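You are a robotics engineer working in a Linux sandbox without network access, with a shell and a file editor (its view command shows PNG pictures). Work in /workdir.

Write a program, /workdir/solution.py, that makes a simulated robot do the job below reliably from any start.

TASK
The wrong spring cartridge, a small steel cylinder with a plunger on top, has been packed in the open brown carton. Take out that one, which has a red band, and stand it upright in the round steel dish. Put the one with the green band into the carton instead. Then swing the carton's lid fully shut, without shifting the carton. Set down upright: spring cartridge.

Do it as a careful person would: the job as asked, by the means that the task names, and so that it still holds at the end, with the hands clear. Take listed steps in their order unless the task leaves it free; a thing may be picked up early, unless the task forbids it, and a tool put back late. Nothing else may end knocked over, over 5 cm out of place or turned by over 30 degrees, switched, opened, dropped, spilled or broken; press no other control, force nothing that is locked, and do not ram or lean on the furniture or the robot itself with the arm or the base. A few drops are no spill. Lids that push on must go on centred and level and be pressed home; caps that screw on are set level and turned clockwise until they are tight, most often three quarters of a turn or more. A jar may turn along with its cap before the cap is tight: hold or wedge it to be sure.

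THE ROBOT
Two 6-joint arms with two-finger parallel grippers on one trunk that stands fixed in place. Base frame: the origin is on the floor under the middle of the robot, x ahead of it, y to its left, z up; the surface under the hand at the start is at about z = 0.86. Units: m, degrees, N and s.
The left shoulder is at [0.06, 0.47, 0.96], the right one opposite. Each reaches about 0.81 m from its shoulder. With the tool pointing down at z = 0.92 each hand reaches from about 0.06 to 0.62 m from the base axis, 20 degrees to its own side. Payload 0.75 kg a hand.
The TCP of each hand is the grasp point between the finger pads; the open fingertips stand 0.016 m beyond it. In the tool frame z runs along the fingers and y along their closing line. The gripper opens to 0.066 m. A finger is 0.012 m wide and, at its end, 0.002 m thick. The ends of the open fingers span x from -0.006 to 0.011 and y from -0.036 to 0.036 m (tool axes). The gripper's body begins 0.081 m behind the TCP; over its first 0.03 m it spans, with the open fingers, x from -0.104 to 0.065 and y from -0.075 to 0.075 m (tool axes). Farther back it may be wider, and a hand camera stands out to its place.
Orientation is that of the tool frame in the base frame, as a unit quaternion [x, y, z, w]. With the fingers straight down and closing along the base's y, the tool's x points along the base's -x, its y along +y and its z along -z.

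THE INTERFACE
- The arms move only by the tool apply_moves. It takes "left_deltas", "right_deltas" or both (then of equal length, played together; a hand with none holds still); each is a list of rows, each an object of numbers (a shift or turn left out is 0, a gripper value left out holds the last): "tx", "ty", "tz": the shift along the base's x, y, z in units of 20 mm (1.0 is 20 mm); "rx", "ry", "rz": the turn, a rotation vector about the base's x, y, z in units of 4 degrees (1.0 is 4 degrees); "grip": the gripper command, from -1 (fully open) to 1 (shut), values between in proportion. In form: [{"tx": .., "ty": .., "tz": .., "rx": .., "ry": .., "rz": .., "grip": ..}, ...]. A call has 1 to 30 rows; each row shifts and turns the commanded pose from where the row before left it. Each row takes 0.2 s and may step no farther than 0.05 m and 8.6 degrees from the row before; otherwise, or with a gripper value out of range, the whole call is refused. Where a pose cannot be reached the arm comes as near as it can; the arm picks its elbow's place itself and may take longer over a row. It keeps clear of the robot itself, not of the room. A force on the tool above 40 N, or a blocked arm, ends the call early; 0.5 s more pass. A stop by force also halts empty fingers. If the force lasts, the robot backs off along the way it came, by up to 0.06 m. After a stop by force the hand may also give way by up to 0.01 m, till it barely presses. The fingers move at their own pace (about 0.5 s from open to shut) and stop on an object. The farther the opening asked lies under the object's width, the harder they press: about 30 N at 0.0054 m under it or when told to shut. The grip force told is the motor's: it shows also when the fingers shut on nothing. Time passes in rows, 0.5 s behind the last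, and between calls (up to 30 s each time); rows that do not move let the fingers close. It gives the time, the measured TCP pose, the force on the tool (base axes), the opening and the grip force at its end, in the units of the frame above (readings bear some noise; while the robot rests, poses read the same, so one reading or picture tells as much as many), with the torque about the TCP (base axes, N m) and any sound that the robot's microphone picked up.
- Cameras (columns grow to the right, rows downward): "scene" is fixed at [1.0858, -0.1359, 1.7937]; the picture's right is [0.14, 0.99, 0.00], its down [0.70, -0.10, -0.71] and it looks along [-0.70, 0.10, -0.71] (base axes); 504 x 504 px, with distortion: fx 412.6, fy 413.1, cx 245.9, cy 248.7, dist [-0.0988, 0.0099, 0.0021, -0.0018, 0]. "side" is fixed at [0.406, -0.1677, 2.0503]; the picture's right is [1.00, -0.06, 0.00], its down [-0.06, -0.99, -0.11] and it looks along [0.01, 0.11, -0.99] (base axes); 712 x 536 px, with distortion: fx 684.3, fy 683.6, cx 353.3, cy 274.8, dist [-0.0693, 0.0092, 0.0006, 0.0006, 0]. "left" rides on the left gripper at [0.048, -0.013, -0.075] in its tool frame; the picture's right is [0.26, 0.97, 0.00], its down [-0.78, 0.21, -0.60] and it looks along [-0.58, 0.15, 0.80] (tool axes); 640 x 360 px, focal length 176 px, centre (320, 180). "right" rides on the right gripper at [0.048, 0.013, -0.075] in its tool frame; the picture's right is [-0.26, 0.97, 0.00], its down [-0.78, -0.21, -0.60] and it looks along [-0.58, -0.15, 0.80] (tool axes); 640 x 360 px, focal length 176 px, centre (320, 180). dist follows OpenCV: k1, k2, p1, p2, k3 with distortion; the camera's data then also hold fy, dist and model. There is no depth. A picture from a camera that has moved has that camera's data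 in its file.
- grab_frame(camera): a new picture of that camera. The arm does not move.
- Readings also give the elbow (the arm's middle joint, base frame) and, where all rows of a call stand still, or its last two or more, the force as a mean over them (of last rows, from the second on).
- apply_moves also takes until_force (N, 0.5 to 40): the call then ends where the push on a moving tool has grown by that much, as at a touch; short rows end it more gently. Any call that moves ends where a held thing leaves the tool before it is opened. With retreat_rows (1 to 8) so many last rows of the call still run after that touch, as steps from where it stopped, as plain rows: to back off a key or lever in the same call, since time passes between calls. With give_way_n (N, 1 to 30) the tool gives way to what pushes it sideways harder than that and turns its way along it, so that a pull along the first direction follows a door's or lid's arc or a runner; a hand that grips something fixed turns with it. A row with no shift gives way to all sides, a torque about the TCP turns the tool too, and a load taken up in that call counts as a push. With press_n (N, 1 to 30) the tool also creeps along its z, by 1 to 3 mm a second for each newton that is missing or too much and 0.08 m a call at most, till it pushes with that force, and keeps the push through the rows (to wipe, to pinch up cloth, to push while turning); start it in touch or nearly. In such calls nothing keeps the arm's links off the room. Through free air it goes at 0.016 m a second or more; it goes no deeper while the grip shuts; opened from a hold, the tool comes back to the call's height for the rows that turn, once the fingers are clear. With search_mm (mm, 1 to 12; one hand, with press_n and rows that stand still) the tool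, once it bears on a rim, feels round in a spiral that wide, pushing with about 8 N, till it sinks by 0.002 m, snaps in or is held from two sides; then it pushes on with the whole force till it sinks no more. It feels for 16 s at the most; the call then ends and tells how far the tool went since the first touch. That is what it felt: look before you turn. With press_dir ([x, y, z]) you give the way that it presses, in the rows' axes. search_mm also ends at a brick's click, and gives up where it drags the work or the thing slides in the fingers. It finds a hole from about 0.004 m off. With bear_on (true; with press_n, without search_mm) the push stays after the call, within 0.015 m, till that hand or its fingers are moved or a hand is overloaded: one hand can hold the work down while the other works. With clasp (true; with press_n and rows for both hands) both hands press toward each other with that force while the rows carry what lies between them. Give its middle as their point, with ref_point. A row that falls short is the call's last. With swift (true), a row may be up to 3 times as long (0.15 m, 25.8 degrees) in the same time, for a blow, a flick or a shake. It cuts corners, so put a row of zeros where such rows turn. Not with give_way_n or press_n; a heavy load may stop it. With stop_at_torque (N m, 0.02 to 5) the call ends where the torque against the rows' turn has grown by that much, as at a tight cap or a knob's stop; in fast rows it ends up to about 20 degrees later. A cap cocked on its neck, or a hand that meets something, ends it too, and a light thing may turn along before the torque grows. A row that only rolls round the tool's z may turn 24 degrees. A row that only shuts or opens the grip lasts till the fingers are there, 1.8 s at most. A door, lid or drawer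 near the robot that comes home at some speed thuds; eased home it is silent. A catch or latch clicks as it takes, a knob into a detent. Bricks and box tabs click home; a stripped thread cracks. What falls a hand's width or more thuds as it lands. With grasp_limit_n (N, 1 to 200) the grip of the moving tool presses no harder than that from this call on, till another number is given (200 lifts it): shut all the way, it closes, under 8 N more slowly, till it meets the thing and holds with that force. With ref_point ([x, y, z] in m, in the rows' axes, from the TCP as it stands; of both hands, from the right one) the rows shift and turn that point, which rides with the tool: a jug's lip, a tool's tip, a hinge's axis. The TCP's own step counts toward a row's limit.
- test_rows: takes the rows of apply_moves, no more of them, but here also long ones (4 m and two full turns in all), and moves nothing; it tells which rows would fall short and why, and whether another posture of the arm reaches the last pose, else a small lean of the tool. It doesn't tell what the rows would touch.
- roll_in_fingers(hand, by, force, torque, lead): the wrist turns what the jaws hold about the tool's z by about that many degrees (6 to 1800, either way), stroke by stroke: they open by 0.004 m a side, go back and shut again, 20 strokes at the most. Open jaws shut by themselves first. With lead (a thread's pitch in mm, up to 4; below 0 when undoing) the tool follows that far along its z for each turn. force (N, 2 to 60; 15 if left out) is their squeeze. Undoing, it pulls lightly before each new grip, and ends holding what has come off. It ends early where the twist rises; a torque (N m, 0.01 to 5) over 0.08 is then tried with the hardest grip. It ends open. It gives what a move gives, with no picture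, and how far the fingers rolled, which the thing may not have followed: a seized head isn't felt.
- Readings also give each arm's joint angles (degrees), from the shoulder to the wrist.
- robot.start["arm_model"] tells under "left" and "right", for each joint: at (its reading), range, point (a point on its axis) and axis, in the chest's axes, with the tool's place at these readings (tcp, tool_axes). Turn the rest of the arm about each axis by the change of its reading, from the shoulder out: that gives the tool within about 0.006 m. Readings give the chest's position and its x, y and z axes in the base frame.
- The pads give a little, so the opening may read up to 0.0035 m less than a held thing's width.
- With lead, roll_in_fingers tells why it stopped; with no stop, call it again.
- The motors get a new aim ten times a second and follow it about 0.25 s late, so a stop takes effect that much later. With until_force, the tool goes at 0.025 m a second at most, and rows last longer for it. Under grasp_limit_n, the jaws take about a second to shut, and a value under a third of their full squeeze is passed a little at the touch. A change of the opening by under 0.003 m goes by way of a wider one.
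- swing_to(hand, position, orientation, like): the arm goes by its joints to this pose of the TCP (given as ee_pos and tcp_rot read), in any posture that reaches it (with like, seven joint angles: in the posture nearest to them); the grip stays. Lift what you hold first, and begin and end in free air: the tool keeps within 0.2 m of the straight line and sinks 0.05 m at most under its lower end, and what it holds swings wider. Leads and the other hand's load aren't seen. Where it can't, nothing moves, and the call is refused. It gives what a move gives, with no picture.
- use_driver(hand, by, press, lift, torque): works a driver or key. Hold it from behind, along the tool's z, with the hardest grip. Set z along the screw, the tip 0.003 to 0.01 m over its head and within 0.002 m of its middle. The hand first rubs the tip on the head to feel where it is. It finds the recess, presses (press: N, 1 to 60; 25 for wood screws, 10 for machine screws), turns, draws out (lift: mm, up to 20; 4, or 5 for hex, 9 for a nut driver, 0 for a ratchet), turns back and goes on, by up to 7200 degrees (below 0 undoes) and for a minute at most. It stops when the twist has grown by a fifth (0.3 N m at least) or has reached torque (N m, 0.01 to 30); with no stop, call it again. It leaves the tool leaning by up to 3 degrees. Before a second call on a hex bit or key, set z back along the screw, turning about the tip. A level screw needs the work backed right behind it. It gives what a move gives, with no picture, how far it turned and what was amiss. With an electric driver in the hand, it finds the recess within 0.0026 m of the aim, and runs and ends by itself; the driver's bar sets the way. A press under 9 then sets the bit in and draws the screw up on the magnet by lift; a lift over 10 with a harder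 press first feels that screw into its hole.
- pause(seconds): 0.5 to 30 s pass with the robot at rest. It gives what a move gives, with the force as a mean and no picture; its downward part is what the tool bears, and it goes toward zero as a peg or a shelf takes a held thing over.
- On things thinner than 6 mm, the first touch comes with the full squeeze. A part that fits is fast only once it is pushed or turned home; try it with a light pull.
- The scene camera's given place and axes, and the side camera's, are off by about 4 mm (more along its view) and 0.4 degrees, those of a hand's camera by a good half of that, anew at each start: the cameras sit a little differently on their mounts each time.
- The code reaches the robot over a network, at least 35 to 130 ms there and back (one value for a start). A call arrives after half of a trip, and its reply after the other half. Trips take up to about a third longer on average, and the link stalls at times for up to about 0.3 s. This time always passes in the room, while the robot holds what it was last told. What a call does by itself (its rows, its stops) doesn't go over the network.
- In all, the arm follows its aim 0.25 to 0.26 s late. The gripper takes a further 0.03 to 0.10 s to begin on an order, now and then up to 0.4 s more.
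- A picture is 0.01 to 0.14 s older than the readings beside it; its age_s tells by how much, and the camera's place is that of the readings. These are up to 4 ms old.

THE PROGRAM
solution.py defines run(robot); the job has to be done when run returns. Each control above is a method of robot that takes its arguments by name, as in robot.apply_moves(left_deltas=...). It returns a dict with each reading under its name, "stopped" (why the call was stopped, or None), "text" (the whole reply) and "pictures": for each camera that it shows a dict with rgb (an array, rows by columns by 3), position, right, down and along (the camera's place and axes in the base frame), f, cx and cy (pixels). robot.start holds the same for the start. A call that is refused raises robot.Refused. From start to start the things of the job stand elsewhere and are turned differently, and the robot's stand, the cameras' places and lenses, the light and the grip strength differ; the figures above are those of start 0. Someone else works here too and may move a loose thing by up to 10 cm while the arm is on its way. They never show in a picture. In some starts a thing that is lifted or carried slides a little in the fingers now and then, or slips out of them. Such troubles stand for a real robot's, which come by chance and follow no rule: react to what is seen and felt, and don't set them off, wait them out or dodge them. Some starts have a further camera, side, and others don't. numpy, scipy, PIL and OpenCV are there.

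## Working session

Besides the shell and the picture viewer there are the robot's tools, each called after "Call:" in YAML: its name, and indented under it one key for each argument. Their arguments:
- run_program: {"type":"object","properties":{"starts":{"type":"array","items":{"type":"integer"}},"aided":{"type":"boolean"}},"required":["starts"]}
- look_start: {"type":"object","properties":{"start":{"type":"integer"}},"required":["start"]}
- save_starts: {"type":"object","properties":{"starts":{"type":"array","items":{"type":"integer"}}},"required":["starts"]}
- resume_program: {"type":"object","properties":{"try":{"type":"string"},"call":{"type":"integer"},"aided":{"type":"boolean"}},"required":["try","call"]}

Start 0 reads:
t: 0.0
left_ee_pos: [0.3001, 0.4704, 1.1577]
left_tcp_rot: [0.0, 1.0, 0.0, -0.003]
left_wrist_force: [-0.1, 0.6, -0.3]
left_ft_torque: [0.02, 0.02, 0.02]
left_finger_gap: 0.0659
left_gripper_force: 0.0
left_joint angles: [-0.1, -19.3, 0.0, 90.9, 0.0, 108.9, -0.1]
left_elbow: [0.0171, 0.47, 1.263]
right_ee_pos: [0.3005, -0.4696, 1.1582]
right_tcp_rot: [-0.002, 1.0, 0.001, -0.004]
right_wrist_force: [-0.4, 0.0, 0.0]
right_ft_torque: [-0.02, 0.03, -0.01]
right_finger_gap: 0.0659
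right_gripper_force: 0.0
right_joint angles: [0.0, -19.2, 0.0, 90.8, 0.1, 108.9, -0.2]
right_elbow: [0.0171, -0.4698, 1.2631]
chest position: [0.0001, 0.0, 0.9599]
chest axes: [[1.0, 0.0, 0.0], [0.0, 1.0, 0.0], [0.0, 0.0, 1.0]]
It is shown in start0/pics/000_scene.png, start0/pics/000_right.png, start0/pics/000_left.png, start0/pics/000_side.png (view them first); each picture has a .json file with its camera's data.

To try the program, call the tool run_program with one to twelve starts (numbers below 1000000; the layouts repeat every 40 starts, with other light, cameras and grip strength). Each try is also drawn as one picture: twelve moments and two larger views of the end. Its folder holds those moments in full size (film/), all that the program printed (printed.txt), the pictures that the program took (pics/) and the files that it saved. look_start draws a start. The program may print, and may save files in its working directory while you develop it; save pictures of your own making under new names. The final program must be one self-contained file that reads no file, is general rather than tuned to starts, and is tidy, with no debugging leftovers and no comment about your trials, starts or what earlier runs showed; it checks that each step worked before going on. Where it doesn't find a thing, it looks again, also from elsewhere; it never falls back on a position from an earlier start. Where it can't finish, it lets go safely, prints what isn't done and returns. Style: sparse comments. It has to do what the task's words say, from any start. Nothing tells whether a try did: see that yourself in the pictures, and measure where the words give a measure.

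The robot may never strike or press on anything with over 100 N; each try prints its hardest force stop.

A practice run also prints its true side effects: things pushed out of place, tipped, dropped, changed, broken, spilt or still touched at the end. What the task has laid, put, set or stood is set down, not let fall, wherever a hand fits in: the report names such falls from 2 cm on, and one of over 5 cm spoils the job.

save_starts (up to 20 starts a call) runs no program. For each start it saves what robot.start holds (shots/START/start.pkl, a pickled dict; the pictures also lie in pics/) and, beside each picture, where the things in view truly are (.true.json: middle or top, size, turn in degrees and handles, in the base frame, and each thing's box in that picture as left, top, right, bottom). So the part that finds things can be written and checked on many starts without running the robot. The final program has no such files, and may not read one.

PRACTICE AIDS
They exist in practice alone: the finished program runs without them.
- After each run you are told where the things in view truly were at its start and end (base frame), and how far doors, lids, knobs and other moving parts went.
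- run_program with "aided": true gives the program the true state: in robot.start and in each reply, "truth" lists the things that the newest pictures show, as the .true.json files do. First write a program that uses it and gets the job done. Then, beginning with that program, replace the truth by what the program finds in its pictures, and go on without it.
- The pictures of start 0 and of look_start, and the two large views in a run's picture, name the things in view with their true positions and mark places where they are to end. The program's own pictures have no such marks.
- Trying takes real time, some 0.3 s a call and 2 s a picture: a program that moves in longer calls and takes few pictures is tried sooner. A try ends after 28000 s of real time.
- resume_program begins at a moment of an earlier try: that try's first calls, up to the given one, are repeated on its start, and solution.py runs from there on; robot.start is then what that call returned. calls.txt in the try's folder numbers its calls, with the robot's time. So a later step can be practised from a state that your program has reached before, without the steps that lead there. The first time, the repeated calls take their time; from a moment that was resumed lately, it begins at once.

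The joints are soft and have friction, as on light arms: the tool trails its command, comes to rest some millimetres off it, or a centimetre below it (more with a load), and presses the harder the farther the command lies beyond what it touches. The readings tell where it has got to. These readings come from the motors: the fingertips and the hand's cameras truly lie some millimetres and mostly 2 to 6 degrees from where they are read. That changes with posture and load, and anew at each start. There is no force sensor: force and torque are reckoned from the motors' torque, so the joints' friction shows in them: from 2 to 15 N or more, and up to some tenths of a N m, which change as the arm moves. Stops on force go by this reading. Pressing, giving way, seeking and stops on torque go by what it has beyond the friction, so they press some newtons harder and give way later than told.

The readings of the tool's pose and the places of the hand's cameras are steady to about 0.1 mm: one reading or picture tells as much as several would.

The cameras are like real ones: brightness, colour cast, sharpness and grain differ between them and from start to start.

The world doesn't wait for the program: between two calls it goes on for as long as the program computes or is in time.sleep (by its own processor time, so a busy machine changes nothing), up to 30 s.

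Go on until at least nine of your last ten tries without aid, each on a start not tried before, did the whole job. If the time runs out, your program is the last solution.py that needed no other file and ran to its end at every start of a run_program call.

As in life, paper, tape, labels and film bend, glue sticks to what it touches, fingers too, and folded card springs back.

```bash
cd /workdir; ls -laR . | head -50; cat start0/pics/*.json
```

```text
.:
total 16
drwxr-xr-x  4 agent agent 4096 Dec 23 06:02 .
drwxr-xr-x 22 root  root  4096 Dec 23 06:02 ..
drwxr-xr-x  2 agent agent 4096 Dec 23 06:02 pics
drwxr-xr-x  3 agent agent 4096 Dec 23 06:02 start0

./pics:
total 8
drwxr-xr-x 2 agent agent 4096 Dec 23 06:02 .
drwxr-xr-x 4 agent agent 4096 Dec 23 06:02 ..

./start0:
total 12
drwxr-xr-x 3 agent agent 4096 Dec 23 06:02 .
drwxr-xr-x 4 agent agent 4096 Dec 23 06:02 ..
drwxr-xr-x 2 agent agent 4096 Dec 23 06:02 pics

./start0/pics:
total 1584
drwxr-xr-x 2 agent agent   4096 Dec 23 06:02 .
drwxr-xr-x 3 agent agent   4096 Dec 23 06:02 ..
-rw-r--r-- 1 agent agent    196 Jan  1  1970 000_left.json
-rw-r--r-- 1 agent agent 327343 Jan  1  1970 000_left.png
-rw-r--r-- 1 agent agent    199 Jan  1  1970 000_right.json
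-rw-r--r-- 1 agent agent 320127 Jan  1  1970 000_right.png
-rw-r--r-- 1 agent agent    277 Jan  1  1970 000_scene.json
-rw-r--r-- 1 agent agent 358498 Jan  1  1970 000_scene.png
-rw-r--r-- 1 agent agent    274 Jan  1  1970 000_side.json
-rw-r--r-- 1 agent agent 581982 Jan  1  1970 000_side.png
{"position": [0.2527, 0.459, 1.2334], "right": [-0.255, 0.9669, 0.0022], "down": [0.7805, 0.2045, 0.5907], "along": [0.5708, 0.1523, -0.8068], "f": 175.8, "cx": 320.0, "cy": 180.0, "age_s": 0.101}{"position": [0.2535, -0.4565, 1.2344], "right": [0.2535, 0.9674, 0.0003], "down": [0.7806, -0.2048, 0.5905], "along": [0.5713, -0.1494, -0.807], "f": 175.8, "cx": 320.0, "cy": 180.0, "age_s": 0.097}{"position": [1.0858, -0.1359, 1.7937], "right": [0.1389, 0.9903, 0.0], "down": [0.6982, -0.0979, -0.7091], "along": [-0.7023, 0.0985, -0.7051], "f": 412.6, "cx": 245.9, "cy": 248.7, "fy": 413.1, "dist": [-0.0988, 0.0099, 0.0021, -0.0018, 0], "model": "radial", "age_s": 0.086}{"position": [0.406, -0.1677, 2.0503], "right": [0.998, -0.0628, 0.0], "down": [-0.0624, -0.9917, -0.1123], "along": [0.007, 0.1121, -0.9937], "f": 684.3, "cx": 353.3, "cy": 274.8, "fy": 683.6, "dist": [-0.0693, 0.0092, 0.0006, 0.0006, 0], "model": "radial", "age_s": 0.087}
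```

View /workdir/start0/pics/000_scene.png

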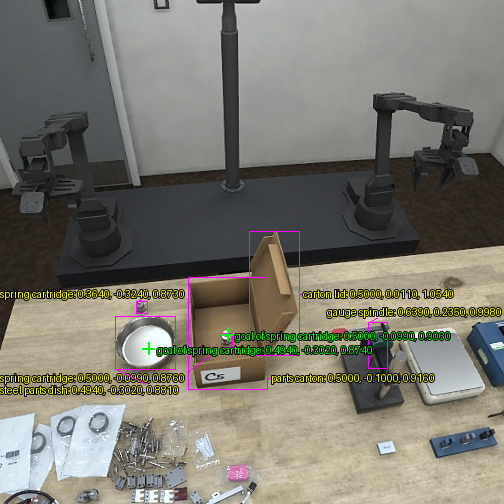

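View /workdir/start0/pics/000_side.png

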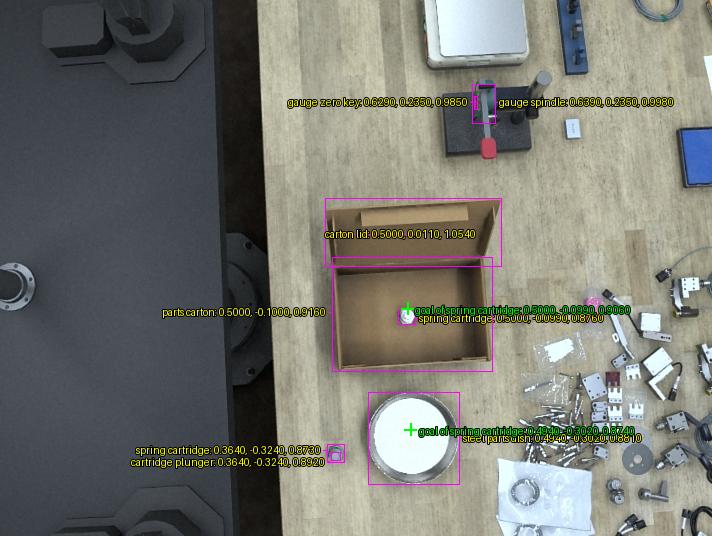

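View /workdir/start0/pics/000_left.png

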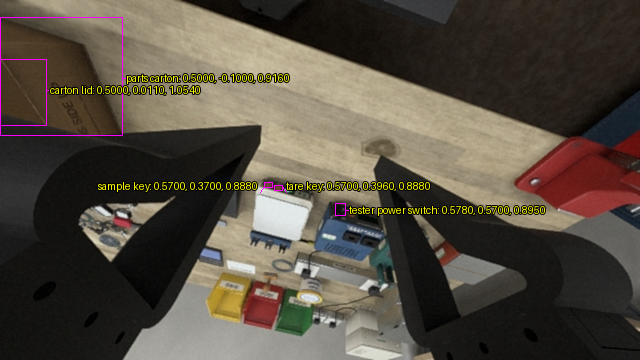

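View /workdir/start0/pics/000_right.png

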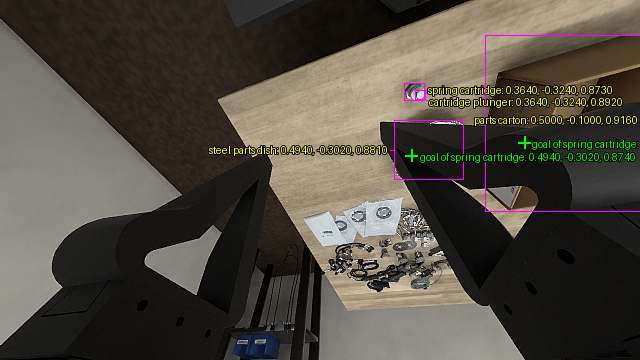

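Call:
save_starts:
  starts: [0,1,2,3,4,5,6,7,8,9,10,11,12,13,14,15,16,17,18,19]

```text
shots/0: start.pkl, pics/000_scene.true.json, pics/000_right.true.json, pics/000_left.true.json, pics/000_side.true.json
shots/1: start.pkl, pics/000_scene.true.json, pics/000_right.true.json, pics/000_left.true.json, pics/000_side.true.json
shots/2: start.pkl, pics/000_scene.true.json, pics/000_right.true.json, pics/000_left.true.json, pics/000_side.true.json
shots/3: start.pkl, pics/000_scene.true.json, pics/000_right.true.json, pics/000_left.true.json, pics/000_side.true.json
shots/4: start.pkl, pics/000_scene.true.json, pics/000_right.true.json, pics/000_left.true.json, pics/000_side.true.json
shots/5: start.pkl, pics/000_scene.true.json, pics/000_right.true.json, pics/000_left.true.json, pics/000_side.true.json
shots/6: start.pkl, pics/000_scene.true.json, pics/000_right.true.json, pics/000_left.true.json, pics/000_side.true.json
shots/7: start.pkl, pics/000_scene.true.json, pics/000_right.true.json, pics/000_left.true.json, pics/000_side.true.json
shots/8: start.pkl, pics/000_scene.true.json, pics/000_right.true.json, pics/000_left.true.json, pics/000_side.true.json
shots/9: start.pkl, pics/000_scene.true.json, pics/000_right.true.json, pics/000_left.true.json, pics/000_side.true.json
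shots/10: start.pkl, pics/000_scene.true.json, pics/000_right.true.json, pics/000_left.true.json, pics/000_side.true.json
shots/11: start.pkl, pics/000_scene.true.json, pics/000_right.true.json, pics/000_left.true.json, pics/000_side.true.json
shots/12: start.pkl, pics/000_scene.true.json, pics/000_right.true.json, pics/000_left.true.json, pics/000_side.true.json
shots/13: start.pkl, pics/000_scene.true.json, pics/000_right.true.json, pics/000_left.true.json, pics/000_side.true.json
shots/14: start.pkl, pics/000_scene.true.json, pics/000_right.true.json, pics/000_left.true.json, pics/000_side.true.json
shots/15: start.pkl, pics/000_scene.true.json, pics/000_right.true.json, pics/000_left.true.json, pics/000_side.true.json
shots/16: start.pkl, pics/000_scene.true.json, pics/000_right.true.json, pics/000_left.true.json, pics/000_side.true.json
shots/17: start.pkl, pics/000_scene.true.json, pics/000_right.true.json, pics/000_left.true.json, pics/000_side.true.json
shots/18: start.pkl, pics/000_scene.true.json, pics/000_right.true.json, pics/000_left.true.json, pics/000_side.true.json
shots/19: start.pkl, pics/000_scene.true.json, pics/000_right.true.json, pics/000_left.true.json, pics/000_side.true.json
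```

```bash
cd /workdir; ls shots shots/0 shots/0/*; cat shots/0/pics/*scene.true.json; nproc; free -g; python3 -c "import cv2, scipy, numpy; print(cv2.__version__, scipy.__version__, numpy.__version__)"; pip list 2>/dev/null
```

```text
shots/0/start.pkl

shots:
0
1
10
11
12
13
14
15
16
17
18
19
2
3
4
5
6
7
8
9

shots/0:
pics
start.pkl

shots/0/pics:
000_left.json
000_left.png
000_left.true.json
000_right.json
000_right.png
000_right.true.json
000_scene.json
000_scene.png
000_scene.true.json
000_side.json
000_side.png
000_side.true.json
{"time_s": 0.0, "things": [{"name": "spring cartridge", "centre": [0.5, -0.099, 0.876], "size": [0.026, 0.03, 0.027], "yaw": -90.0, "tilt": 0, "foot_top_z": [0.863, 0.89], "box": [221, 333, 232, 347]}, {"name": "dish", "top": [0.494, -0.302, 0.874], "size": [0.094, 0.094], "yaw": -1.0}, {"name": "spring cartridge", "centre": [0.364, -0.324, 0.873], "size": [0.026, 0.03, 0.027], "yaw": -138.0, "tilt": 0, "foot_top_z": [0.86, 0.887], "box": [136, 301, 147, 313]}, {"name": "parts carton", "centre": [0.5, -0.1, 0.916], "size": [0.242, 0.166, 0.112], "yaw": 0.0, "tilt": 0, "foot_top_z": [0.86, 0.972], "box": [188, 277, 267, 389]}, {"name": "carton lid", "centre": [0.5, 0.011, 1.054], "handles": [[0.5, 0.04, 1.13]], "moves": "turns", "axis": [-1.0, 0.0, 0.0], "pivot": [0.379, -0.017, 0.974], "now": 110.1, "shut_open": [0.0, 175.0], "box": [249, 231, 299, 355]}, {"name": "cartridge plunger", "centre": [0.364, -0.324, 0.892], "handles": [[0.364, -0.324, 0.9]], "moves": "slides", "axis": [0.0, 0.0, -1.0], "now": -0.0, "shut_open": [0.0, 0.009]}, {"name": "steel parts dish", "centre": [0.494, -0.302, 0.881], "size": [0.15, 0.146, 0.042], "yaw": -1.0, "tilt": 0, "foot_top_z": [0.86, 0.902], "box": [115, 316, 175, 369]}, {"name": "tare key", "centre":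 [0.57, 0.396, 0.888], "handles": [[0.569, 0.396, 0.888]], "moves": "slides", "axis": [1.0, 0.0, 0.0], "now": -0.0, "shut_open": [0.0, 0.002]}, {"name": "sample key", "centre": [0.57, 0.37, 0.888], "handles": [[0.569, 0.37, 0.888]], "moves": "slides", "axis": [1.0, 0.0, 0.0], "now": -0.0, "shut_open": [0.0, 0.002]}, {"name": "tester power switch", "centre": [0.578, 0.57, 0.895], "handles": [[0.573, 0.57, 0.895]], "moves": "turns", "axis": [1.0, 0.0, 0.0], "pivot": [0.585, 0.57, 0.895], "now": -35.0, "shut_open": [-35.0, 35.0]}, {"name": "gauge zero key", "centre": [0.629, 0.235, 0.985], "handles": [[0.628, 0.235, 0.985]], "moves": "slides", "axis": [1.0, 0.0, 0.0], "now": -0.0, "shut_open": [0.0, 0.002]}, {"name": "gauge spindle", "centre": [0.639, 0.235, 0.998], "moves": "slides", "axis": [0.0, 0.0, 1.0], "now": -0.0, "shut_open": [0.0, 0.03], "box": [368, 322, 387, 368]}]}2
               total        used        free      shared  buff/cache   available
Mem:               3           0           3           0           0           3
Swap:              0           0           0
4.12.0 1.16.1 2.3.5
```

Call:
save_starts:
  starts: [20,21,22,23,24,25,26,27,28,29,30,31,32,33,34,35,36,37,38,39]

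```text
shots/20: start.pkl, pics/000_scene.true.json, pics/000_right.true.json, pics/000_left.true.json, pics/000_side.true.json
shots/21: start.pkl, pics/000_scene.true.json, pics/000_right.true.json, pics/000_left.true.json, pics/000_side.true.json
shots/22: start.pkl, pics/000_scene.true.json, pics/000_right.true.json, pics/000_left.true.json, pics/000_side.true.json
shots/23: start.pkl, pics/000_scene.true.json, pics/000_right.true.json, pics/000_left.true.json, pics/000_side.true.json
shots/24: start.pkl, pics/000_scene.true.json, pics/000_right.true.json, pics/000_left.true.json, pics/000_side.true.json
shots/25: start.pkl, pics/000_scene.true.json, pics/000_right.true.json, pics/000_left.true.json, pics/000_side.true.json
shots/26: start.pkl, pics/000_scene.true.json, pics/000_right.true.json, pics/000_left.true.json, pics/000_side.true.json
shots/27: start.pkl, pics/000_scene.true.json, pics/000_right.true.json, pics/000_left.true.json, pics/000_side.true.json
shots/28: start.pkl, pics/000_scene.true.json, pics/000_right.true.json, pics/000_left.true.json, pics/000_side.true.json
shots/29: start.pkl, pics/000_scene.true.json, pics/000_right.true.json, pics/000_left.true.json, pics/000_side.true.json
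shots/30: start.pkl, pics/000_scene.true.json, pics/000_right.true.json, pics/000_left.true.json, pics/000_side.true.json
shots/31: start.pkl, pics/000_scene.true.json, pics/000_right.true.json, pics/000_left.true.json, pics/000_side.true.json
shots/32: start.pkl, pics/000_scene.true.json, pics/000_right.true.json, pics/000_left.true.json, pics/000_side.true.json
shots/33: start.pkl, pics/000_scene.true.json, pics/000_right.true.json, pics/000_left.true.json, pics/000_side.true.json
shots/34: start.pkl, pics/000_scene.true.json, pics/000_right.true.json, pics/000_left.true.json, pics/000_side.true.json
shots/35: start.pkl, pics/000_scene.true.json, pics/000_right.true.json, pics/000_left.true.json, pics/000_side.true.json
shots/36: start.pkl, pics/000_scene.true.json, pics/000_right.true.json, pics/000_left.true.json, pics/000_side.true.json
shots/37: start.pkl, pics/000_scene.true.json, pics/000_right.true.json, pics/000_left.true.json, pics/000_side.true.json
shots/38: start.pkl, pics/000_scene.true.json, pics/000_right.true.json, pics/000_left.true.json, pics/000_side.true.json
shots/39: start.pkl, pics/000_scene.true.json, pics/000_right.true.json, pics/000_left.true.json, pics/000_side.true.json
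```

```bash
cd /workdir; cat > summ.py <<'E'
import json,pickle,glob,sys,os
for s in sorted(map(int,os.listdir('shots'))):
    st=pickle.load(open(f'shots/{s}/start.pkl','rb'))
    t=json.load(open(f'shots/{s}/pics/000_scene.true.json'))['things']
    print(s,list(st['pictures']), st['pictures']['scene']['position'], st['pictures']['scene']['rgb'].shape, st['chest position'] if 'chest position' in st else None)
    for x in t:
        if x['name'] in('spring cartridge','parts carton','steel parts dish'): print('   ',x['name'],x['centre'],x['size'],x['yaw'],x['foot_top_z'])
        if x['name']=='carton lid': print('   ',x['name'],x['centre'],x['handles'],x['axis'],x['pivot'],x['now'])
E
python3 summ.py | head -150; python3 -c "
import pickle
st=pickle.load(open('shots/0/start.pkl','rb'))
for k,v in st.items():
    if k!='pictures': print(k,':',v)
print({k:v for k,v in st['pictures']['scene'].items() if k!='rgb'})
"
```

```text
0 ['scene', 'right', 'left', 'side'] [ 1.0858 -0.1359  1.7937] (504, 504, 3) [0.0001, 0.0, 0.9599]
    spring cartridge [0.5, -0.099, 0.876] [0.026, 0.03, 0.027] -90.0 [0.863, 0.89]
    spring cartridge [0.364, -0.324, 0.873] [0.026, 0.03, 0.027] -138.0 [0.86, 0.887]
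    parts carton [0.5, -0.1, 0.916] [0.242, 0.166, 0.112] 0.0 [0.86, 0.972]
    carton lid [0.5, 0.011, 1.054] [[0.5, 0.04, 1.13]] [-1.0, 0.0, 0.0] [0.379, -0.017, 0.974] 110.1
    steel parts dish [0.494, -0.302, 0.881] [0.15, 0.146, 0.042] -1.0 [0.86, 0.902]
1 ['scene', 'right', 'left', 'side'] [ 0.8706 -0.2513  1.8761] (504, 504, 3) [0.0001, 0.0001, 0.9599]
    spring cartridge [0.45, 0.051, 0.876] [0.026, 0.03, 0.027] -90.0 [0.863, 0.89]
    spring cartridge [0.24, -0.209, 0.873] [0.026, 0.03, 0.027] 157.0 [0.86, 0.887]
    parts carton [0.45, 0.05, 0.916] [0.242, 0.166, 0.112] 0.0 [0.86, 0.972]
    carton lid [0.45, 0.161, 1.054] [[0.45, 0.19, 1.13]] [-1.0, 0.0, 0.0] [0.329, 0.133, 0.974] 110.1
2 ['scene', 'right', 'left', 'side'] [-0.212  -0.4276  1.7056] (504, 504, 3) [0.0, 0.0002, 0.9598]
    spring cartridge [0.45, -0.049, 0.876] [0.026, 0.03, 0.027] -90.0 [0.863, 0.89]
    spring cartridge [0.419, -0.188, 0.873] [0.026, 0.03, 0.027] -140.0 [0.86, 0.887]
    parts carton [0.45, -0.05, 0.916] [0.242, 0.166, 0.112] 0.0 [0.86, 0.972]
    carton lid [0.45, 0.061, 1.054] [[0.45, 0.09, 1.13]] [-1.0, 0.0, 0.0] [0.329, 0.033, 0.974] 110.1
    steel parts dish [0.43, -0.332, 0.881] [0.15, 0.146, 0.042] 23.0 [0.86, 0.902]
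3 ['scene', 'right', 'left', 'side'] [ 0.3717 -0.5472  1.8964] (504, 504, 3) [0.0, -0.0, 0.9601]
    spring cartridge [0.5, -0.049, 0.876] [0.026, 0.03, 0.027] -90.0 [0.863, 0.89]
    spring cartridge [0.285, -0.15, 0.873] [0.026, 0.03, 0.027] 137.0 [0.86, 0.887]
    parts carton [0.5, -0.05, 0.916] [0.242, 0.166, 0.112] 0.0 [0.86, 0.972]
    carton lid [0.5, 0.061, 1.054] [[0.5, 0.09, 1.13]] [-1.0, 0.0, 0.0] [0.379, 0.033, 0.974] 110.1
    steel parts dish [0.471, -0.35, 0.881] [0.15, 0.146, 0.042] -154.0 [0.86, 0.902]
4 ['scene', 'right', 'left', 'side'] [ 0.2368 -0.5963  1.8212] (504, 504, 3) [-0.0002, 0.0, 0.9599]
    spring cartridge [0.45, 0.001, 0.876] [0.026, 0.03, 0.027] -90.0 [0.863, 0.89]
    spring cartridge [0.297, -0.122, 0.873] [0.026, 0.03, 0.027] 32.0 [0.86, 0.887]
    parts carton [0.45, 0.0, 0.916] [0.242, 0.166, 0.112] 0.0 [0.86, 0.972]
    carton lid [0.45, 0.111, 1.054] [[0.45, 0.14, 1.13]] [-1.0, 0.0, 0.0] [0.329, 0.083, 0.974] 110.1
    steel parts dish [0.444, -0.221, 0.881] [0.15, 0.146, 0.042] 71.0 [0.86, 0.902]
5 ['scene', 'right', 'left', 'side'] [ 1.0023 -0.4953  1.7617] (504, 504, 3) [0.0001, -0.0001, 0.9601]
    spring cartridge [0.55, 0.051, 0.876] [0.026, 0.03, 0.027] -90.0 [0.863, 0.89]
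    spring cartridge [0.357, -0.235, 0.873] [0.026, 0.03, 0.027] -18.0 [0.86, 0.887]
    parts carton [0.55, 0.05, 0.916] [0.242, 0.166, 0.112] 0.0 [0.86, 0.972]
    carton lid [0.55, 0.161, 1.054] [[0.55, 0.19, 1.13]] [-1.0, 0.0, 0.0] [0.429, 0.133, 0.974] 110.1
6 ['scene', 'right', 'left', 'side'] [ 1.0442 -0.4278  1.607 ] (504, 504, 3) [-0.0, 0.0001, 0.9599]
    spring cartridge [0.45, -0.049, 0.876] [0.026, 0.03, 0.027] -90.0 [0.863, 0.89]
    spring cartridge [0.282, -0.134, 0.873] [0.026, 0.03, 0.027] 150.0 [0.86, 0.887]
    parts carton [0.45, -0.05, 0.916] [0.242, 0.166, 0.112] 0.0 [0.86, 0.972]
    carton lid [0.45, 0.061, 1.054] [[0.45, 0.09, 1.13]] [-1.0, 0.0, 0.0] [0.329, 0.033, 0.974] 110.1
    steel parts dish [0.421, -0.332, 0.881] [0.15, 0.146, 0.042] -159.0 [0.86, 0.902]
7 ['scene', 'right', 'left', 'side'] [ 1.0288 -0.0759  1.7896] (504, 504, 3) [0.0001, -0.0001, 0.96]
    spring cartridge [0.45, 0.051, 0.876] [0.026, 0.03, 0.027] -90.0 [0.863, 0.89]
    spring cartridge [0.315, -0.242, 0.873] [0.026, 0.03, 0.027] 52.0 [0.86, 0.887]
    parts carton [0.45, 0.05, 0.916] [0.242, 0.166, 0.112] 0.0 [0.86, 0.972]
    carton lid [0.45, 0.161, 1.054] [[0.45, 0.19, 1.13]] [-1.0, 0.0, 0.0] [0.329, 0.133, 0.974] 110.1
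    steel parts dish [0.453, -0.201, 0.881] [0.15, 0.146, 0.042] 6.0 [0.86, 0.902]
8 ['scene', 'right', 'left', 'side'] [ 0.9639 -0.6825  2.0646] (504, 504, 3) [0.0, -0.0001, 0.9599]
    spring cartridge [0.5, -0.049, 0.876] [0.026, 0.03, 0.027] -90.0 [0.863, 0.89]
    spring cartridge [0.416, -0.164, 0.873] [0.026, 0.03, 0.027] -157.0 [0.86, 0.887]
    parts carton [0.5, -0.05, 0.916] [0.242, 0.166, 0.112] 0.0 [0.86, 0.972]
    carton lid [0.5, 0.061, 1.054] [[0.5, 0.09, 1.13]] [-1.0, 0.0, 0.0] [0.379, 0.033, 0.974] 110.1
    steel parts dish [0.435, -0.354, 0.881] [0.15, 0.146, 0.042] 170.0 [0.86, 0.902]
9 ['scene', 'right', 'left', 'side'] [0.9704 0.0282 1.8946] (504, 504, 3) [0.0001, -0.0, 0.96]
    spring cartridge [0.5, 0.001, 0.876] [0.026, 0.03, 0.027] -90.0 [0.863, 0.89]
    spring cartridge [0.344, -0.227, 0.873] [0.026, 0.03, 0.027] 22.0 [0.86, 0.887]
    parts carton [0.5, 0.0, 0.916] [0.242, 0.166, 0.112] 0.0 [0.86, 0.972]
    carton lid [0.5, 0.111, 1.054] [[0.5, 0.14, 1.13]] [-1.0, 0.0, 0.0] [0.379, 0.083, 0.974] 110.1
    steel parts dish [0.493, -0.283, 0.881] [0.15, 0.146, 0.042] -67.0 [0.86, 0.902]
10 ['scene', 'right', 'left', 'side'] [ 1.2292 -0.1939  1.7149] (504, 504, 3) [0.0002, -0.0001, 0.9601]
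    spring cartridge [0.5, -0.099, 0.876] [0.026, 0.03, 0.027] -90.0 [0.863, 0.89]
    spring cartridge [0.474, -0.287, 0.873] [0.026, 0.03, 0.027] 151.0 [0.86, 0.887]
    parts carton [0.5, -0.1, 0.916] [0.242, 0.166, 0.112] 0.0 [0.86, 0.972]
    carton lid [0.5, 0.011, 1.054] [[0.5, 0.04, 1.13]] [-1.0, 0.0, 0.0] [0.379, -0.017, 0.974] 110.1
    steel parts dish [0.504, -0.416, 0.881] [0.15, 0.146, 0.042] 23.0 [0.86, 0.902]
11 ['scene', 'right', 'left', 'side'] [1.2572 0.133  1.6165] (504, 504, 3) [-0.0, -0.0, 0.9599]
    spring cartridge [0.5, -0.099, 0.876] [0.026, 0.03, 0.027] -90.0 [0.863, 0.89]
    spring cartridge [0.331, -0.333, 0.873] [0.026, 0.03, 0.027] 38.0 [0.86, 0.887]
    parts carton [0.5, -0.1, 0.916] [0.242, 0.166, 0.112] 0.0 [0.86, 0.972]
    carton lid [0.5, 0.011, 1.054] [[0.5, 0.04, 1.13]] [-1.0, 0.0, 0.0] [0.379, -0.017, 0.974] 110.1
    steel parts dish [0.479, -0.383, 0.881] [0.15, 0.146, 0.042] 11.0 [0.86, 0.902]
12 ['scene', 'right', 'left', 'side'] [ 0.9228 -0.5474  1.6536] (504, 504, 3) [-0.0, 0.0002, 0.96]
    spring cartridge [0.45, -0.049, 0.876] [0.026, 0.03, 0.027] -90.0 [0.863, 0.89]
    spring cartridge [0.308, -0.336, 0.873] [0.026, 0.03, 0.027] 56.0 [0.86, 0.887]
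    parts carton [0.45, -0.05, 0.916] [0.242, 0.166, 0.112] 0.0 [0.86, 0.972]
    carton lid [0.45, 0.061, 1.054] [[0.45, 0.09, 1.13]] [-1.0, 0.0, 0.0] [0.329, 0.033, 0.974] 110.1
    steel parts dish [0.478, -0.277, 0.881] [0.15, 0.146, 0.042] -179.0 [0.86, 0.902]
13 ['scene', 'right', 'left', 'side'] [ 0.3196 -0.5971  1.8313] (504, 504, 3) [-0.0, -0.0002, 0.9601]
    spring cartridge [0.45, -0.049, 0.876] [0.026, 0.03, 0.027] -90.0 [0.863, 0.89]
    spring cartridge [0.414, -0.178, 0.873] [0.026, 0.03, 0.027] -49.0 [0.86, 0.887]
    parts carton [0.45, -0.05, 0.916] [0.242, 0.166, 0.112] 0.0 [0.86, 0.972]
    carton lid [0.45, 0.061, 1.054] [[0.45, 0.09, 1.13]] [-1.0, 0.0, 0.0] [0.329, 0.033, 0.974] 110.1
    steel parts dish [0.387, -0.327, 0.881] [0.15, 0.146, 0.042] -88.0 [0.86, 0.902]
14 ['scene', 'right', 'left', 'side'] [ 0.7887 -0.6214  1.7112] (504, 504, 3) [-0.0001, 0.0001, 0.96]
    spring cartridge [0.45, -0.049, 0.876] [0.026, 0.03, 0.027] -90.0 [0.863, 0.89]
    spring cartridge [0.25, -0.152, 0.873] [0.026, 0.03, 0.027] -33.0 [0.86, 0.887]
    parts carton [0.45, -0.05, 0.916] [0.242, 0.166, 0.112] 0.0 [0.86, 0.972]
    carton lid [0.45, 0.061, 1.054] [[0.45, 0.09, 1.13]] [-1.0, 0.0, 0.0] [0.329, 0.033, 0.974] 110.1
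    steel parts dish [0.435, -0.343, 0.881] [0.15, 0.146, 0.042] -137.0 [0.86, 0.902]
15 ['scene', 'right', 'left', 'side'] [-0.1859 -0.4437  1.7096] (504, 504, 3) [-0.0001, 0.0, 0.96]
    spring cartridge [0.45, -0.049, 0.876] [0.026, 0.03, 0.027] -90.0 [0.863, 0.89]
    spring cartridge [0.26, -0.238, 0.873] [0.026, 0.03, 0.027] 88.0 [0.86, 0.887]
    parts carton [0.45, -0.05, 0.916] [0.242, 0.166, 0.112] 0.0 [0.86, 0.972]
    carton lid [0.45, 0.061, 1.054] [[0.45, 0.09, 1.13]] [-1.0, 0.0, 0.0] [0.329, 0.033, 0.974] 110.1
    steel parts dish [0.46, -0.292, 0.881] [0.15, 0.146, 0.042] -98.0 [0.86, 0.902]
16 ['scene', 'right', 'left', 'side'] [1.0499 0.0091 1.7577] (504, 504, 3) [-0.0, 0.0, 0.9599]
    spring cartridge [0.45, -0.049, 0.876] [0.026, 0.03, 0.027] -90.0 [0.863, 0.89]
    spring cartridge [0.268, -0.264, 0.873] [0.026, 0.03, 0.027] 140.0 [0.86, 0.887]
    parts carton [0.45, -0.05, 0.916] [0.242, 0.166, 0.112] 0.0 [0.86, 0.972]
    carton lid [0.45, 0.061, 1.054] [[0.45, 0.09, 1.13]] [-1.0, 0.0, 0.0] [0.329, 0.033, 0.974] 110.1
    steel parts dish [0.413, -0.324, 0.881] [0.15, 0.146, 0.042] 6.0 [0.86, 0.902]
17 ['scene', 'right', 'left', 'side'] [ 1.0473 -0.3575  1.6784] (504, 504, 3) [0.0002, 0.0, 0.9599]
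    spring cartridge [0.45, -0.049, 0.876] [0.026, 0.03, 0.027] -90.0 [0.863, 0.89]
    spring cartridge [0.318, -0.313, 0.873] [0.026, 0.03, 0.027] -55.0 [0.86, 0.887]
    parts carton [0.45, -0.05, 0.916] [0.242, 0.166, 0.112] 0.0 [0.86, 0.972]
    carton lid [0.45, 0.061, 1.054] [[0.45, 0.09, 1.13]] [-1.0, 0.0, 0.0] [0.329, 0.033, 0.974] 110.1
    steel parts dish [0.45, -0.322, 0.881] [0.15, 0.146, 0.042] -77.0 [0.86, 0.902]
18 ['scene', 'right', 'left', 'side'] [ 0.8909 -0.2067  1.8712] (504, 504, 3) [-0.0002, -0.0, 0.96]
    spring cartridge [0.45, 0.001, 0.876] [0.026, 0.03, 0.027] -90.0 [0.863, 0.89]
    spring cartridge [0.249, -0.161, 0.873] [0.026, 0.03, 0.027] -114.0 [0.86, 0.887]
    parts carton [0.45, 0.0, 0.916] [0.242, 0.166, 0.112] 0.0 [0.86, 0.972]
    carton lid [0.45, 0.111, 1.054] [[0.45, 0.14, 1.13]] [-1.0, 0.0, 0.0] [0.329, 0.083, 0.974] 110.1
    steel parts dish [0.42, -0.328, 0.881] [0.15, 0.146, 0.042] -32.0 [0.86, 0.902]
19 ['scene', 'right', 'left', 'side'] [ 1.1065 -0.0624  1.7732] (504, 504, 3) [0.0, -0.0, 0.9599]
    spring cartridge [0.5, 0.001, 0.876] [0.026, 0.03, 0.027] -90.0 [0.863, 0.89]
    spring cartridge [0.323, -0.14, 0.873] [0.026, 0.03, 0.027] 88.0 [0.86, 0.887]
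    parts carton [0.5, 0.0, 0.916] [0.242, 0.166, 0.112] 0.0 [0.86, 0.972]
    carton lid [0.5, 0.111, 1.054] [[0.5, 0.14, 1.13]] [-1.0, 0.0, 0.0] [0.379, 0.083, 0.974] 110.1
    steel parts dish [0.488, -0.234, 0.881] [0.15, 0.146, 0.042] -87.0 [0.86, 0.902]
20 ['scene', 'right', 'left', 'side'] [1.1608 0.0675 1.6191] (504, 504, 3) [-0.0001, 0.0001, 0.9601]
    spring cartridge [0.45, -0.049, 0.876] [0.026, 0.03, 0.027] -90.0 [0.863, 0.89]
    spring cartridge [0.232, -0.312, 0.873] [0.026, 0.03, 0.027] -59.0 [0.86, 0.887]
    parts carton [0.45, -0.05, 0.916] [0.242, 0.166, 0.112] 0.0 [0.86, 0.972]
    carton lid [0.45, 0.061, 1.054] [[0.45, 0.09, 1.13]] [-1.0, 0.0, 0.0] [0.329, 0.033, 0.974] 110.1
    steel parts dish [0.395, -0.351, 0.881] [0.15, 0.146, 0.042] 162.0 [0.86, 0.902]
21 ['scene', 'right', 'left', 'side'] [ 0.5549 -0.5628  1.9032] (504, 504, 3) [-0.0002, -0.0, 0.9601]
    spring cartridge [0.45, -0.049, 0.876] [0.026, 0.03, 0.027] -90.0 [0.863, 0.89]
    spring cartridge [0.343, -0.252, 0.873] [0.026, 0.03, 0.027] 151.0 [0.86, 0.887]
    parts carton [0.45, -0.05, 0.916] [0.242, 0.166, 0.112] 0.0 [0.86, 0.972]
    carton lid [0.45, 0.061, 1.054] [[0.45, 0.09, 1.13]] [-1.0, 0.0, 0.0] [0.329, 0.033, 0.974] 110.1
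    steel parts dish [0.432, -0.384, 0.881] [0.15, 0.146, 0.042] -157.0 [0.86, 0.902]
22 ['scene', 'right', 'left', 'side'] [ 0.4701 -0.6266  1.8054] (504, 504, 3) [0.0001, 0.0001, 0.9601]
    spring cartridge [0.45, -0.049, 0.876] [0.026, 0.03, 0.027] -90.0 [0.863, 0.89]
    spring cartridge [0.24, -0.264, 0.873] [0.026, 0.03, 0.027] -44.0 [0.86, 0.887]
    parts carton [0.45, -0.05, 0.916] [0.242, 0.166, 0.112] 0.0 [0.86, 0.972]
    carton lid [0.45, 0.061, 1.054] [[0.45, 0.09, 1.13]] [-1.0, 0.0, 0.0] [0.329, 0.033, 0.974] 110.1
    steel parts dish [0.457, -0.309, 0.881] [0.15, 0.146, 0.042] -108.0 [0.86, 0.902]
23 ['scene', 'right', 'left', 'side'] [ 1.1661 -0.0383  1.6481] (504, 504, 3) [-0.0001, -0.0, 0.9599]
    spring cartridge [0.45, -0.049, 0.876] [0.026, 0.03, 0.027] -90.0 [0.863, 0.89]
    spring cartridge [0.326, -0.347, 0.873] [0.026, 0.03, 0.027] 100.0 [0.86, 0.887]
    parts carton [0.45, -0.05, 0.916] [0.242, 0.166, 0.112] 0.0 [0.86, 0.972]
    carton lid [0.45, 0.061, 1.054] [[0.45, 0.09, 1.13]] [-1.0, 0.0, 0.0] [0.329, 0.033, 0.974] 110.1
    steel parts dish [0.476, -0.34, 0.881] [0.15, 0.146, 0.042] -96.0 [0.86, 0.902]
24 ['scene', 'right', 'left', 'side'] [ 0.4665 -0.6476  1.7935] (504, 504, 3) [-0.0001, -0.0001, 0.9599]
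    spring cartridge [0.45, -0.099, 0.876] [0.026, 0.03, 0.027] -90.0 [0.863, 0.89]
    spring cartridge [0.336, -0.228, 0.873] [0.026, 0.03, 0.027] 141.0 [0.86, 0.887]
    parts carton [0.45, -0.1, 0.916] [0.242, 0.166, 0.112] 0.0 [0.86, 0.972]
    carton lid [0.45, 0.011, 1.054] [[0.45, 0.04, 1.13]] [-1.0, 0.0, 0.0] [0.329, -0.017, 0.974] 110.1
    steel parts dish [0.471, -0.337, 0.881] [0.15, 0.146, 0.042] -83.0 [0.86, 0.902]
25 ['scene', 'right', 'left', 'side'] [ 1.0576 -0.056   1.7776] (504, 504, 3) [0.0001, 0.0001, 0.9601]
    spring cartridge [0.45, -0.049, 0.876] [0.026, 0.03, 0.027] -90.0 [0.863, 0.89]
stopped : None
text : t: 0.0
left_ee_pos: [0.3001, 0.4704, 1.1577]
left_tcp_rot: [0.0, 1.0, 0.0, -0.003]
left_wrist_force: [-0.1, 0.6, -0.3]
left_ft_torque: [0.02, 0.02, 0.02]
left_finger_gap: 0.0659
left_gripper_force: 0.0
left_joint angles: [-0.1, -19.3, 0.0, 90.9, 0.0, 108.9, -0.1]
left_elbow: [0.0171, 0.47, 1.263]
right_ee_pos: [0.3005, -0.4696, 1.1582]
right_tcp_rot: [-0.002, 1.0, 0.001, -0.004]
right_wrist_force: [-0.4, 0.0, 0.0]
right_ft_torque: [-0.02, 0.03, -0.01]
right_finger_gap: 0.0659
right_gripper_force: 0.0
right_joint angles: [0.0, -19.2, 0.0, 90.8, 0.1, 108.9, -0.2]
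right_elbow: [0.0171, -0.4698, 1.2631]
chest position: [0.0001, 0.0, 0.9599]
chest axes: [[1.0, 0.0, 0.0], [0.0, 1.0, 0.0], [0.0, 0.0, 1.0]]
t : 0.0
left_ee_pos : [0.3001, 0.4704, 1.1577]
left_tcp_rot : [0.0, 1.0, 0.0, -0.003]
left_wrist_force : [-0.1, 0.6, -0.3]
left_ft_torque : [0.02, 0.02, 0.02]
left_finger_gap : 0.0659
left_gripper_force : 0.0
left_joint angles : [-0.1, -19.3, 0.0, 90.9, 0.0, 108.9, -0.1]
left_elbow : [0.0171, 0.47, 1.263]
right_ee_pos : [0.3005, -0.4696, 1.1582]
right_tcp_rot : [-0.002, 1.0, 0.001, -0.004]
right_wrist_force : [-0.4, 0.0, 0.0]
right_ft_torque : [-0.02, 0.03, -0.01]
right_finger_gap : 0.0659
right_gripper_force : 0.0
right_joint angles : [0.0, -19.2, 0.0, 90.8, 0.1, 108.9, -0.2]
right_elbow : [0.0171, -0.4698, 1.2631]
chest position : [0.0001, 0.0, 0.9599]
chest axes : [[1.0, 0.0, 0.0], [0.0, 1.0, 0.0], [0.0, 0.0, 1.0]]
arm_model : {'left': {'at': [-0.09, -19.29, 0.0, 90.91, 0.0, 108.86, -0.15], 'range': [[-175.0, 175.0], [-104.0, 70.0], [0.0, 0.0], [2.0, 178.0], [-175.0, 175.0], [-105.0, 126.0], [-175.0, 175.0]], 'point': [[0.06, 0.47, -0.048], [0.06, 0.47, 0.0], [0.06, 0.47, 0.0], [0.0171, 0.4699, 0.3028], [0.2069, 0.4702, 0.3659], [0.3018, 0.4704, 0.3974], [0.3009, 0.4704, 0.2927]], 'axis': [[0.0, 0.0, -1.0], [-0.0015, 1.0, 0.0], [0.0, 0.0, 0.0], [-0.0015, 1.0, 0.0], [-0.949, -0.0015, -0.3154], [-0.0016, 1.0, 0.0001], [0.0083, 0.0, 1.0]], 'slides': [False, False, False, False, False, False, False], 'tcp': [0.3002, 0.4704, 0.1977], 'tool_axes': [[-1.0, 0.0002, 0.0075], [0.0002, 1.0, 0.0], [-0.0075, 0.0, -1.0]]}, 'right': {'at': [0.02, -19.22, 0.0, 90.77, 0.11, 108.89, -0.19], 'range': [[-175.0, 175.0], [-104.0, 70.0], [0.0, 0.0], [2.0, 178.0], [-175.0, 175.0], [-105.0, 126.0], [-175.0, 175.0]], 'point': [[0.06, -0.47, -0.0481], [0.06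, -0.47, 0.0], [0.06, -0.47, 0.0], [0.0174, -0.47, 0.3029], [0.2072, -0.47, 0.3662], [0.302, -0.4699, 0.3978], [0.3012, -0.4697, 0.2931]], 'axis': [[0.0, 0.0, 1.0], [-0.0003, 1.0, 0.0], [0.0, 0.0, 0.0], [-0.0003, 1.0, 0.0], [0.9486, 0.0003, 0.3165], [-0.0009, 1.0, 0.0018], [-0.0076, 0.0018, -1.0]], 'slides': [False, False, False, False, False, False, False], 'tcp': [0.3006, -0.4696, 0.1981], 'tool_axes': [[-1.0, -0.0035, 0.0068], [-0.0035, 1.0, 0.0018], [-0.0068, 0.0018, -1.0]]}}
{'position': array([ 1.0858, -0.1359,  1.7937]), 'right': array([0.1389, 0.9903, 0.    ]), 'down': array([ 0.6982, -0.0979, -0.7091]), 'along': array([-0.7023,  0.0985, -0.7051]), 'f': 412.6, 'cx': 245.9, 'cy': 248.7, 'fy': 413.1, 'dist': array([-0.0988,  0.0099,  0.0021, -0.0018,  0.    ]), 'model': 'radial', 'age_s': 0.086}
```

```bash
cd /workdir; cat > summ.py <<'E'
import json,pickle,glob,sys,os
for s in sorted(map(int,os.listdir('shots'))):
    st=pickle.load(open(f'shots/{s}/start.pkl','rb'))
    th={}
    for c in st['pictures']:
        for x in json.load(open(f'shots/{s}/pics/000_{c}.true.json'))['things']:
            n=x['name']
            if n=='spring cartridge': n='red' if x['centre'][2]>0.875 else 'green'
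            th[n]=x
    o=[s,'side' in st['pictures']]
    for n in('parts carton','green','steel parts dish'):
        o.append(th[n]['centre'][:2] if n in th else None)
    o+= [th['parts carton']['yaw'],th['carton lid']['now'],th['parts carton']['size'][0],th['parts carton']['foot_top_z'],st['pictures']['scene']['position'].round(2).tolist(),st['pictures']['side']['position'].round(2).tolist() if 'side' in st['pictures'] else None]
    print(*o)
E
python3 summ.py
cat > mont.py <<'E'
import sys,cv2,numpy as np
def mont(files,cols,out,scale=1):
    ims=[cv2.imread(f) for f in files]
    ims=[cv2.resize(i,None,fx=scale,fy=scale,interpolation=cv2.INTER_AREA if scale<1 else cv2.INTER_CUBIC) for i in ims]
    h=max(i.shape[0] for i in ims);w=max(i.shape[1] for i in ims)
    rows=(len(ims)+cols-1)//cols
    M=np.zeros((rows*h,cols*w,3),np.uint8)
    for k,i in enumerate(ims):
        M[k//cols*h:k//cols*h+i.shape[0],k%cols*w:k%cols*w+i.shape[1]]=i
    cv2.imwrite(out,M)
if __name__=='__main__':
    mont(sys.argv[4:],int(sys.argv[2]),sys.argv[1],float(sys.argv[3]))
E
mkdir -p v; python3 mont.py v/a.png 4 1 shots/{1,2,3,4,5,6,8,10,11,13,15,20}/pics/000_scene.png; python3 mont.py v/b.png 3 0.9 shots/{1,2,3,4,5,6,8,10,11}/pics/000_side.png
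```

```text
0 True [0.5, -0.1] [0.364, -0.324] [0.494, -0.302] 0.0 110.1 0.242 [0.86, 0.972] [1.09, -0.14, 1.79] [0.41, -0.17, 2.05]
1 True [0.45, 0.05] [0.24, -0.209] None 0.0 110.1 0.242 [0.86, 0.972] [0.87, -0.25, 1.88] [0.39, 0.13, 2.04]
2 True [0.45, -0.05] [0.419, -0.188] [0.43, -0.332] 0.0 110.1 0.242 [0.86, 0.972] [-0.21, -0.43, 1.71] [0.16, -0.02, 2.03]
3 True [0.5, -0.05] [0.285, -0.15] [0.471, -0.35] 0.0 110.1 0.242 [0.86, 0.972] [0.37, -0.55, 1.9] [0.6, 0.07, 2.05]
4 True [0.45, 0.0] [0.297, -0.122] [0.444, -0.221] 0.0 110.1 0.242 [0.86, 0.972] [0.24, -0.6, 1.82] [0.74, -0.01, 1.98]
5 True [0.55, 0.05] [0.357, -0.235] None 0.0 110.1 0.242 [0.86, 0.972] [1.0, -0.5, 1.76] [0.64, 0.05, 2.07]
6 True [0.45, -0.05] [0.282, -0.134] [0.421, -0.332] 0.0 110.1 0.242 [0.86, 0.972] [1.04, -0.43, 1.61] [-0.01, -0.13, 2.34]
7 True [0.45, 0.05] [0.315, -0.242] [0.453, -0.201] 0.0 110.1 0.242 [0.86, 0.972] [1.03, -0.08, 1.79] [0.05, -0.08, 1.99]
8 True [0.5, -0.05] [0.416, -0.164] [0.435, -0.354] 0.0 110.1 0.242 [0.86, 0.972] [0.96, -0.68, 2.06] [0.71, -0.06, 2.01]
9 True [0.5, 0.0] [0.344, -0.227] [0.493, -0.283] 0.0 110.1 0.242 [0.86, 0.972] [0.97, 0.03, 1.89] [0.22, -0.19, 2.02]
10 True [0.5, -0.1] [0.474, -0.287] [0.504, -0.416] 0.0 110.1 0.242 [0.86, 0.972] [1.23, -0.19, 1.71] [0.68, -0.2, 2.08]
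11 True [0.5, -0.1] [0.331, -0.333] [0.479, -0.383] 0.0 110.1 0.242 [0.86, 0.972] [1.26, 0.13, 1.62] [0.05, 0.02, 2.01]
12 True [0.45, -0.05] [0.308, -0.336] [0.478, -0.277] 0.0 110.1 0.242 [0.86, 0.972] [0.92, -0.55, 1.65] [0.64, -0.03, 2.02]
13 True [0.45, -0.05] [0.414, -0.178] [0.387, -0.327] 0.0 110.1 0.242 [0.86, 0.972] [0.32, -0.6, 1.83] [0.73, -0.28, 2.31]
14 True [0.45, -0.05] [0.25, -0.152] [0.435, -0.343] 0.0 110.1 0.242 [0.86, 0.972] [0.79, -0.62, 1.71] [0.39, -0.23, 2.04]
15 True [0.45, -0.05] [0.26, -0.238] [0.46, -0.292] 0.0 110.1 0.242 [0.86, 0.972] [-0.19, -0.44, 1.71] [0.22, -0.03, 2.04]
16 True [0.45, -0.05] [0.268, -0.264] [0.413, -0.324] 0.0 110.1 0.242 [0.86, 0.972] [1.05, 0.01, 1.76] [0.51, 0.02, 2.04]
17 True [0.45, -0.05] [0.318, -0.313] [0.45, -0.322] 0.0 110.1 0.242 [0.86, 0.972] [1.05, -0.36, 1.68] [0.54, -0.23, 2.02]
18 True [0.45, 0.0] [0.249, -0.161] [0.42, -0.328] 0.0 110.1 0.242 [0.86, 0.972] [0.89, -0.21, 1.87] [0.3, 0.01, 2.05]
19 True [0.5, 0.0] [0.323, -0.14] [0.488, -0.234] 0.0 110.1 0.242 [0.86, 0.972] [1.11, -0.06, 1.77] [0.42, 0.12, 2.06]
20 True [0.45, -0.05] [0.232, -0.312] [0.395, -0.351] 0.0 110.1 0.242 [0.86, 0.972] [1.16, 0.07, 1.62] [0.39, -0.29, 2.02]
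21 True [0.45, -0.05] [0.343, -0.252] [0.432, -0.384] 0.0 110.1 0.242 [0.86, 0.972] [0.55, -0.56, 1.9] [0.12, -0.07, 2.06]
22 True [0.45, -0.05] [0.24, -0.264] [0.457, -0.309] 0.0 110.1 0.242 [0.86, 0.972] [0.47, -0.63, 1.81] [0.74, -0.12, 2.35]
23 True [0.45, -0.05] [0.326, -0.347] [0.476, -0.34] 0.0 110.1 0.242 [0.86, 0.972] [1.17, -0.04, 1.65] [-0.0, -0.12, 2.34]
24 True [0.45, -0.1] [0.336, -0.228] [0.471, -0.337] 0.0 110.1 0.242 [0.86, 0.972] [0.47, -0.65, 1.79] [0.28, -0.01, 2.05]
25 True [0.45, -0.05] [0.318, -0.189] [0.393, -0.369] 0.0 110.1 0.242 [0.86, 0.972] [1.06, -0.06, 1.78] [0.44, 0.05, 2.08]
26 True [0.5, -0.1] [0.39, -0.331] [0.506, -0.372] 0.0 110.1 0.242 [0.86, 0.972] [1.28, -0.72, 1.83] [0.69, -0.15, 2.04]
27 True [0.45, 0.0] [0.315, -0.268] [0.44, -0.276] 0.0 110.1 0.242 [0.86, 0.972] [1.08, 0.06, 1.73] [0.23, -0.01, 2.04]
28 True [0.45, -0.05] [0.245, -0.216] [0.419, -0.305] 0.0 110.1 0.242 [0.86, 0.972] [0.67, -0.63, 1.73] [0.63, -0.08, 2.01]
29 True [0.45, -0.05] [0.301, -0.164] [0.398, -0.344] 0.0 110.1 0.242 [0.86, 0.972] [1.02, -0.07, 1.78] [0.37, -0.22, 2.04]
30 True [0.45, -0.1] [0.251, -0.219] [0.459, -0.342] 0.0 110.1 0.242 [0.86, 0.972] [-0.13, -0.53, 1.7] [0.17, -0.0, 2.04]
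31 True [0.45, -0.05] [0.329, -0.248] [0.458, -0.261] 0.0 110.1 0.242 [0.86, 0.972] [0.97, -0.57, 1.57] [0.74, -0.11, 1.98]
32 True [0.5, -0.05] [0.339, -0.278] [0.489, -0.256] 0.0 110.1 0.242 [0.86, 0.972] [-0.17, -0.48, 1.67] [0.51, -0.01, 2.06]
33 True [0.45, -0.05] [0.31, -0.314] [0.47, -0.25] 0.0 110.1 0.242 [0.86, 0.972] [1.09, -0.03, 1.74] [0.16, -0.14, 2.02]
34 True [0.45, -0.05] [0.342, -0.29] [0.47, -0.25] 0.0 110.1 0.242 [0.86, 0.972] [0.86, -0.32, 1.87] [0.11, 0.02, 2.01]
35 True [0.5, -0.05] [0.361, -0.201] [0.416, -0.318] 0.0 110.1 0.242 [0.86, 0.972] [0.12, -0.46, 1.89] [0.58, 0.01, 2.04]
36 True [0.5, -0.05] [0.345, -0.212] [0.459, -0.359] 0.0 110.1 0.242 [0.86, 0.972] [1.27, -0.0, 2.11] [0.66, -0.15, 2.03]
37 True [0.45, -0.05] [0.311, -0.19] [0.427, -0.342] 0.0 110.1 0.242 [0.86, 0.972] [1.0, -0.24, 1.78] [0.46, -0.04, 2.06]
38 True [0.45, -0.05] [0.275, -0.193] [0.411, -0.292] 0.0 110.1 0.242 [0.86, 0.972] [-0.13, -0.44, 1.77] [0.36, -0.16, 2.04]
39 True [0.45, -0.1] [0.291, -0.376] [0.433, -0.328] 0.0 110.1 0.242 [0.86, 0.972] [1.21, -0.05, 1.6] [0.39, -0.05, 2.08]
```

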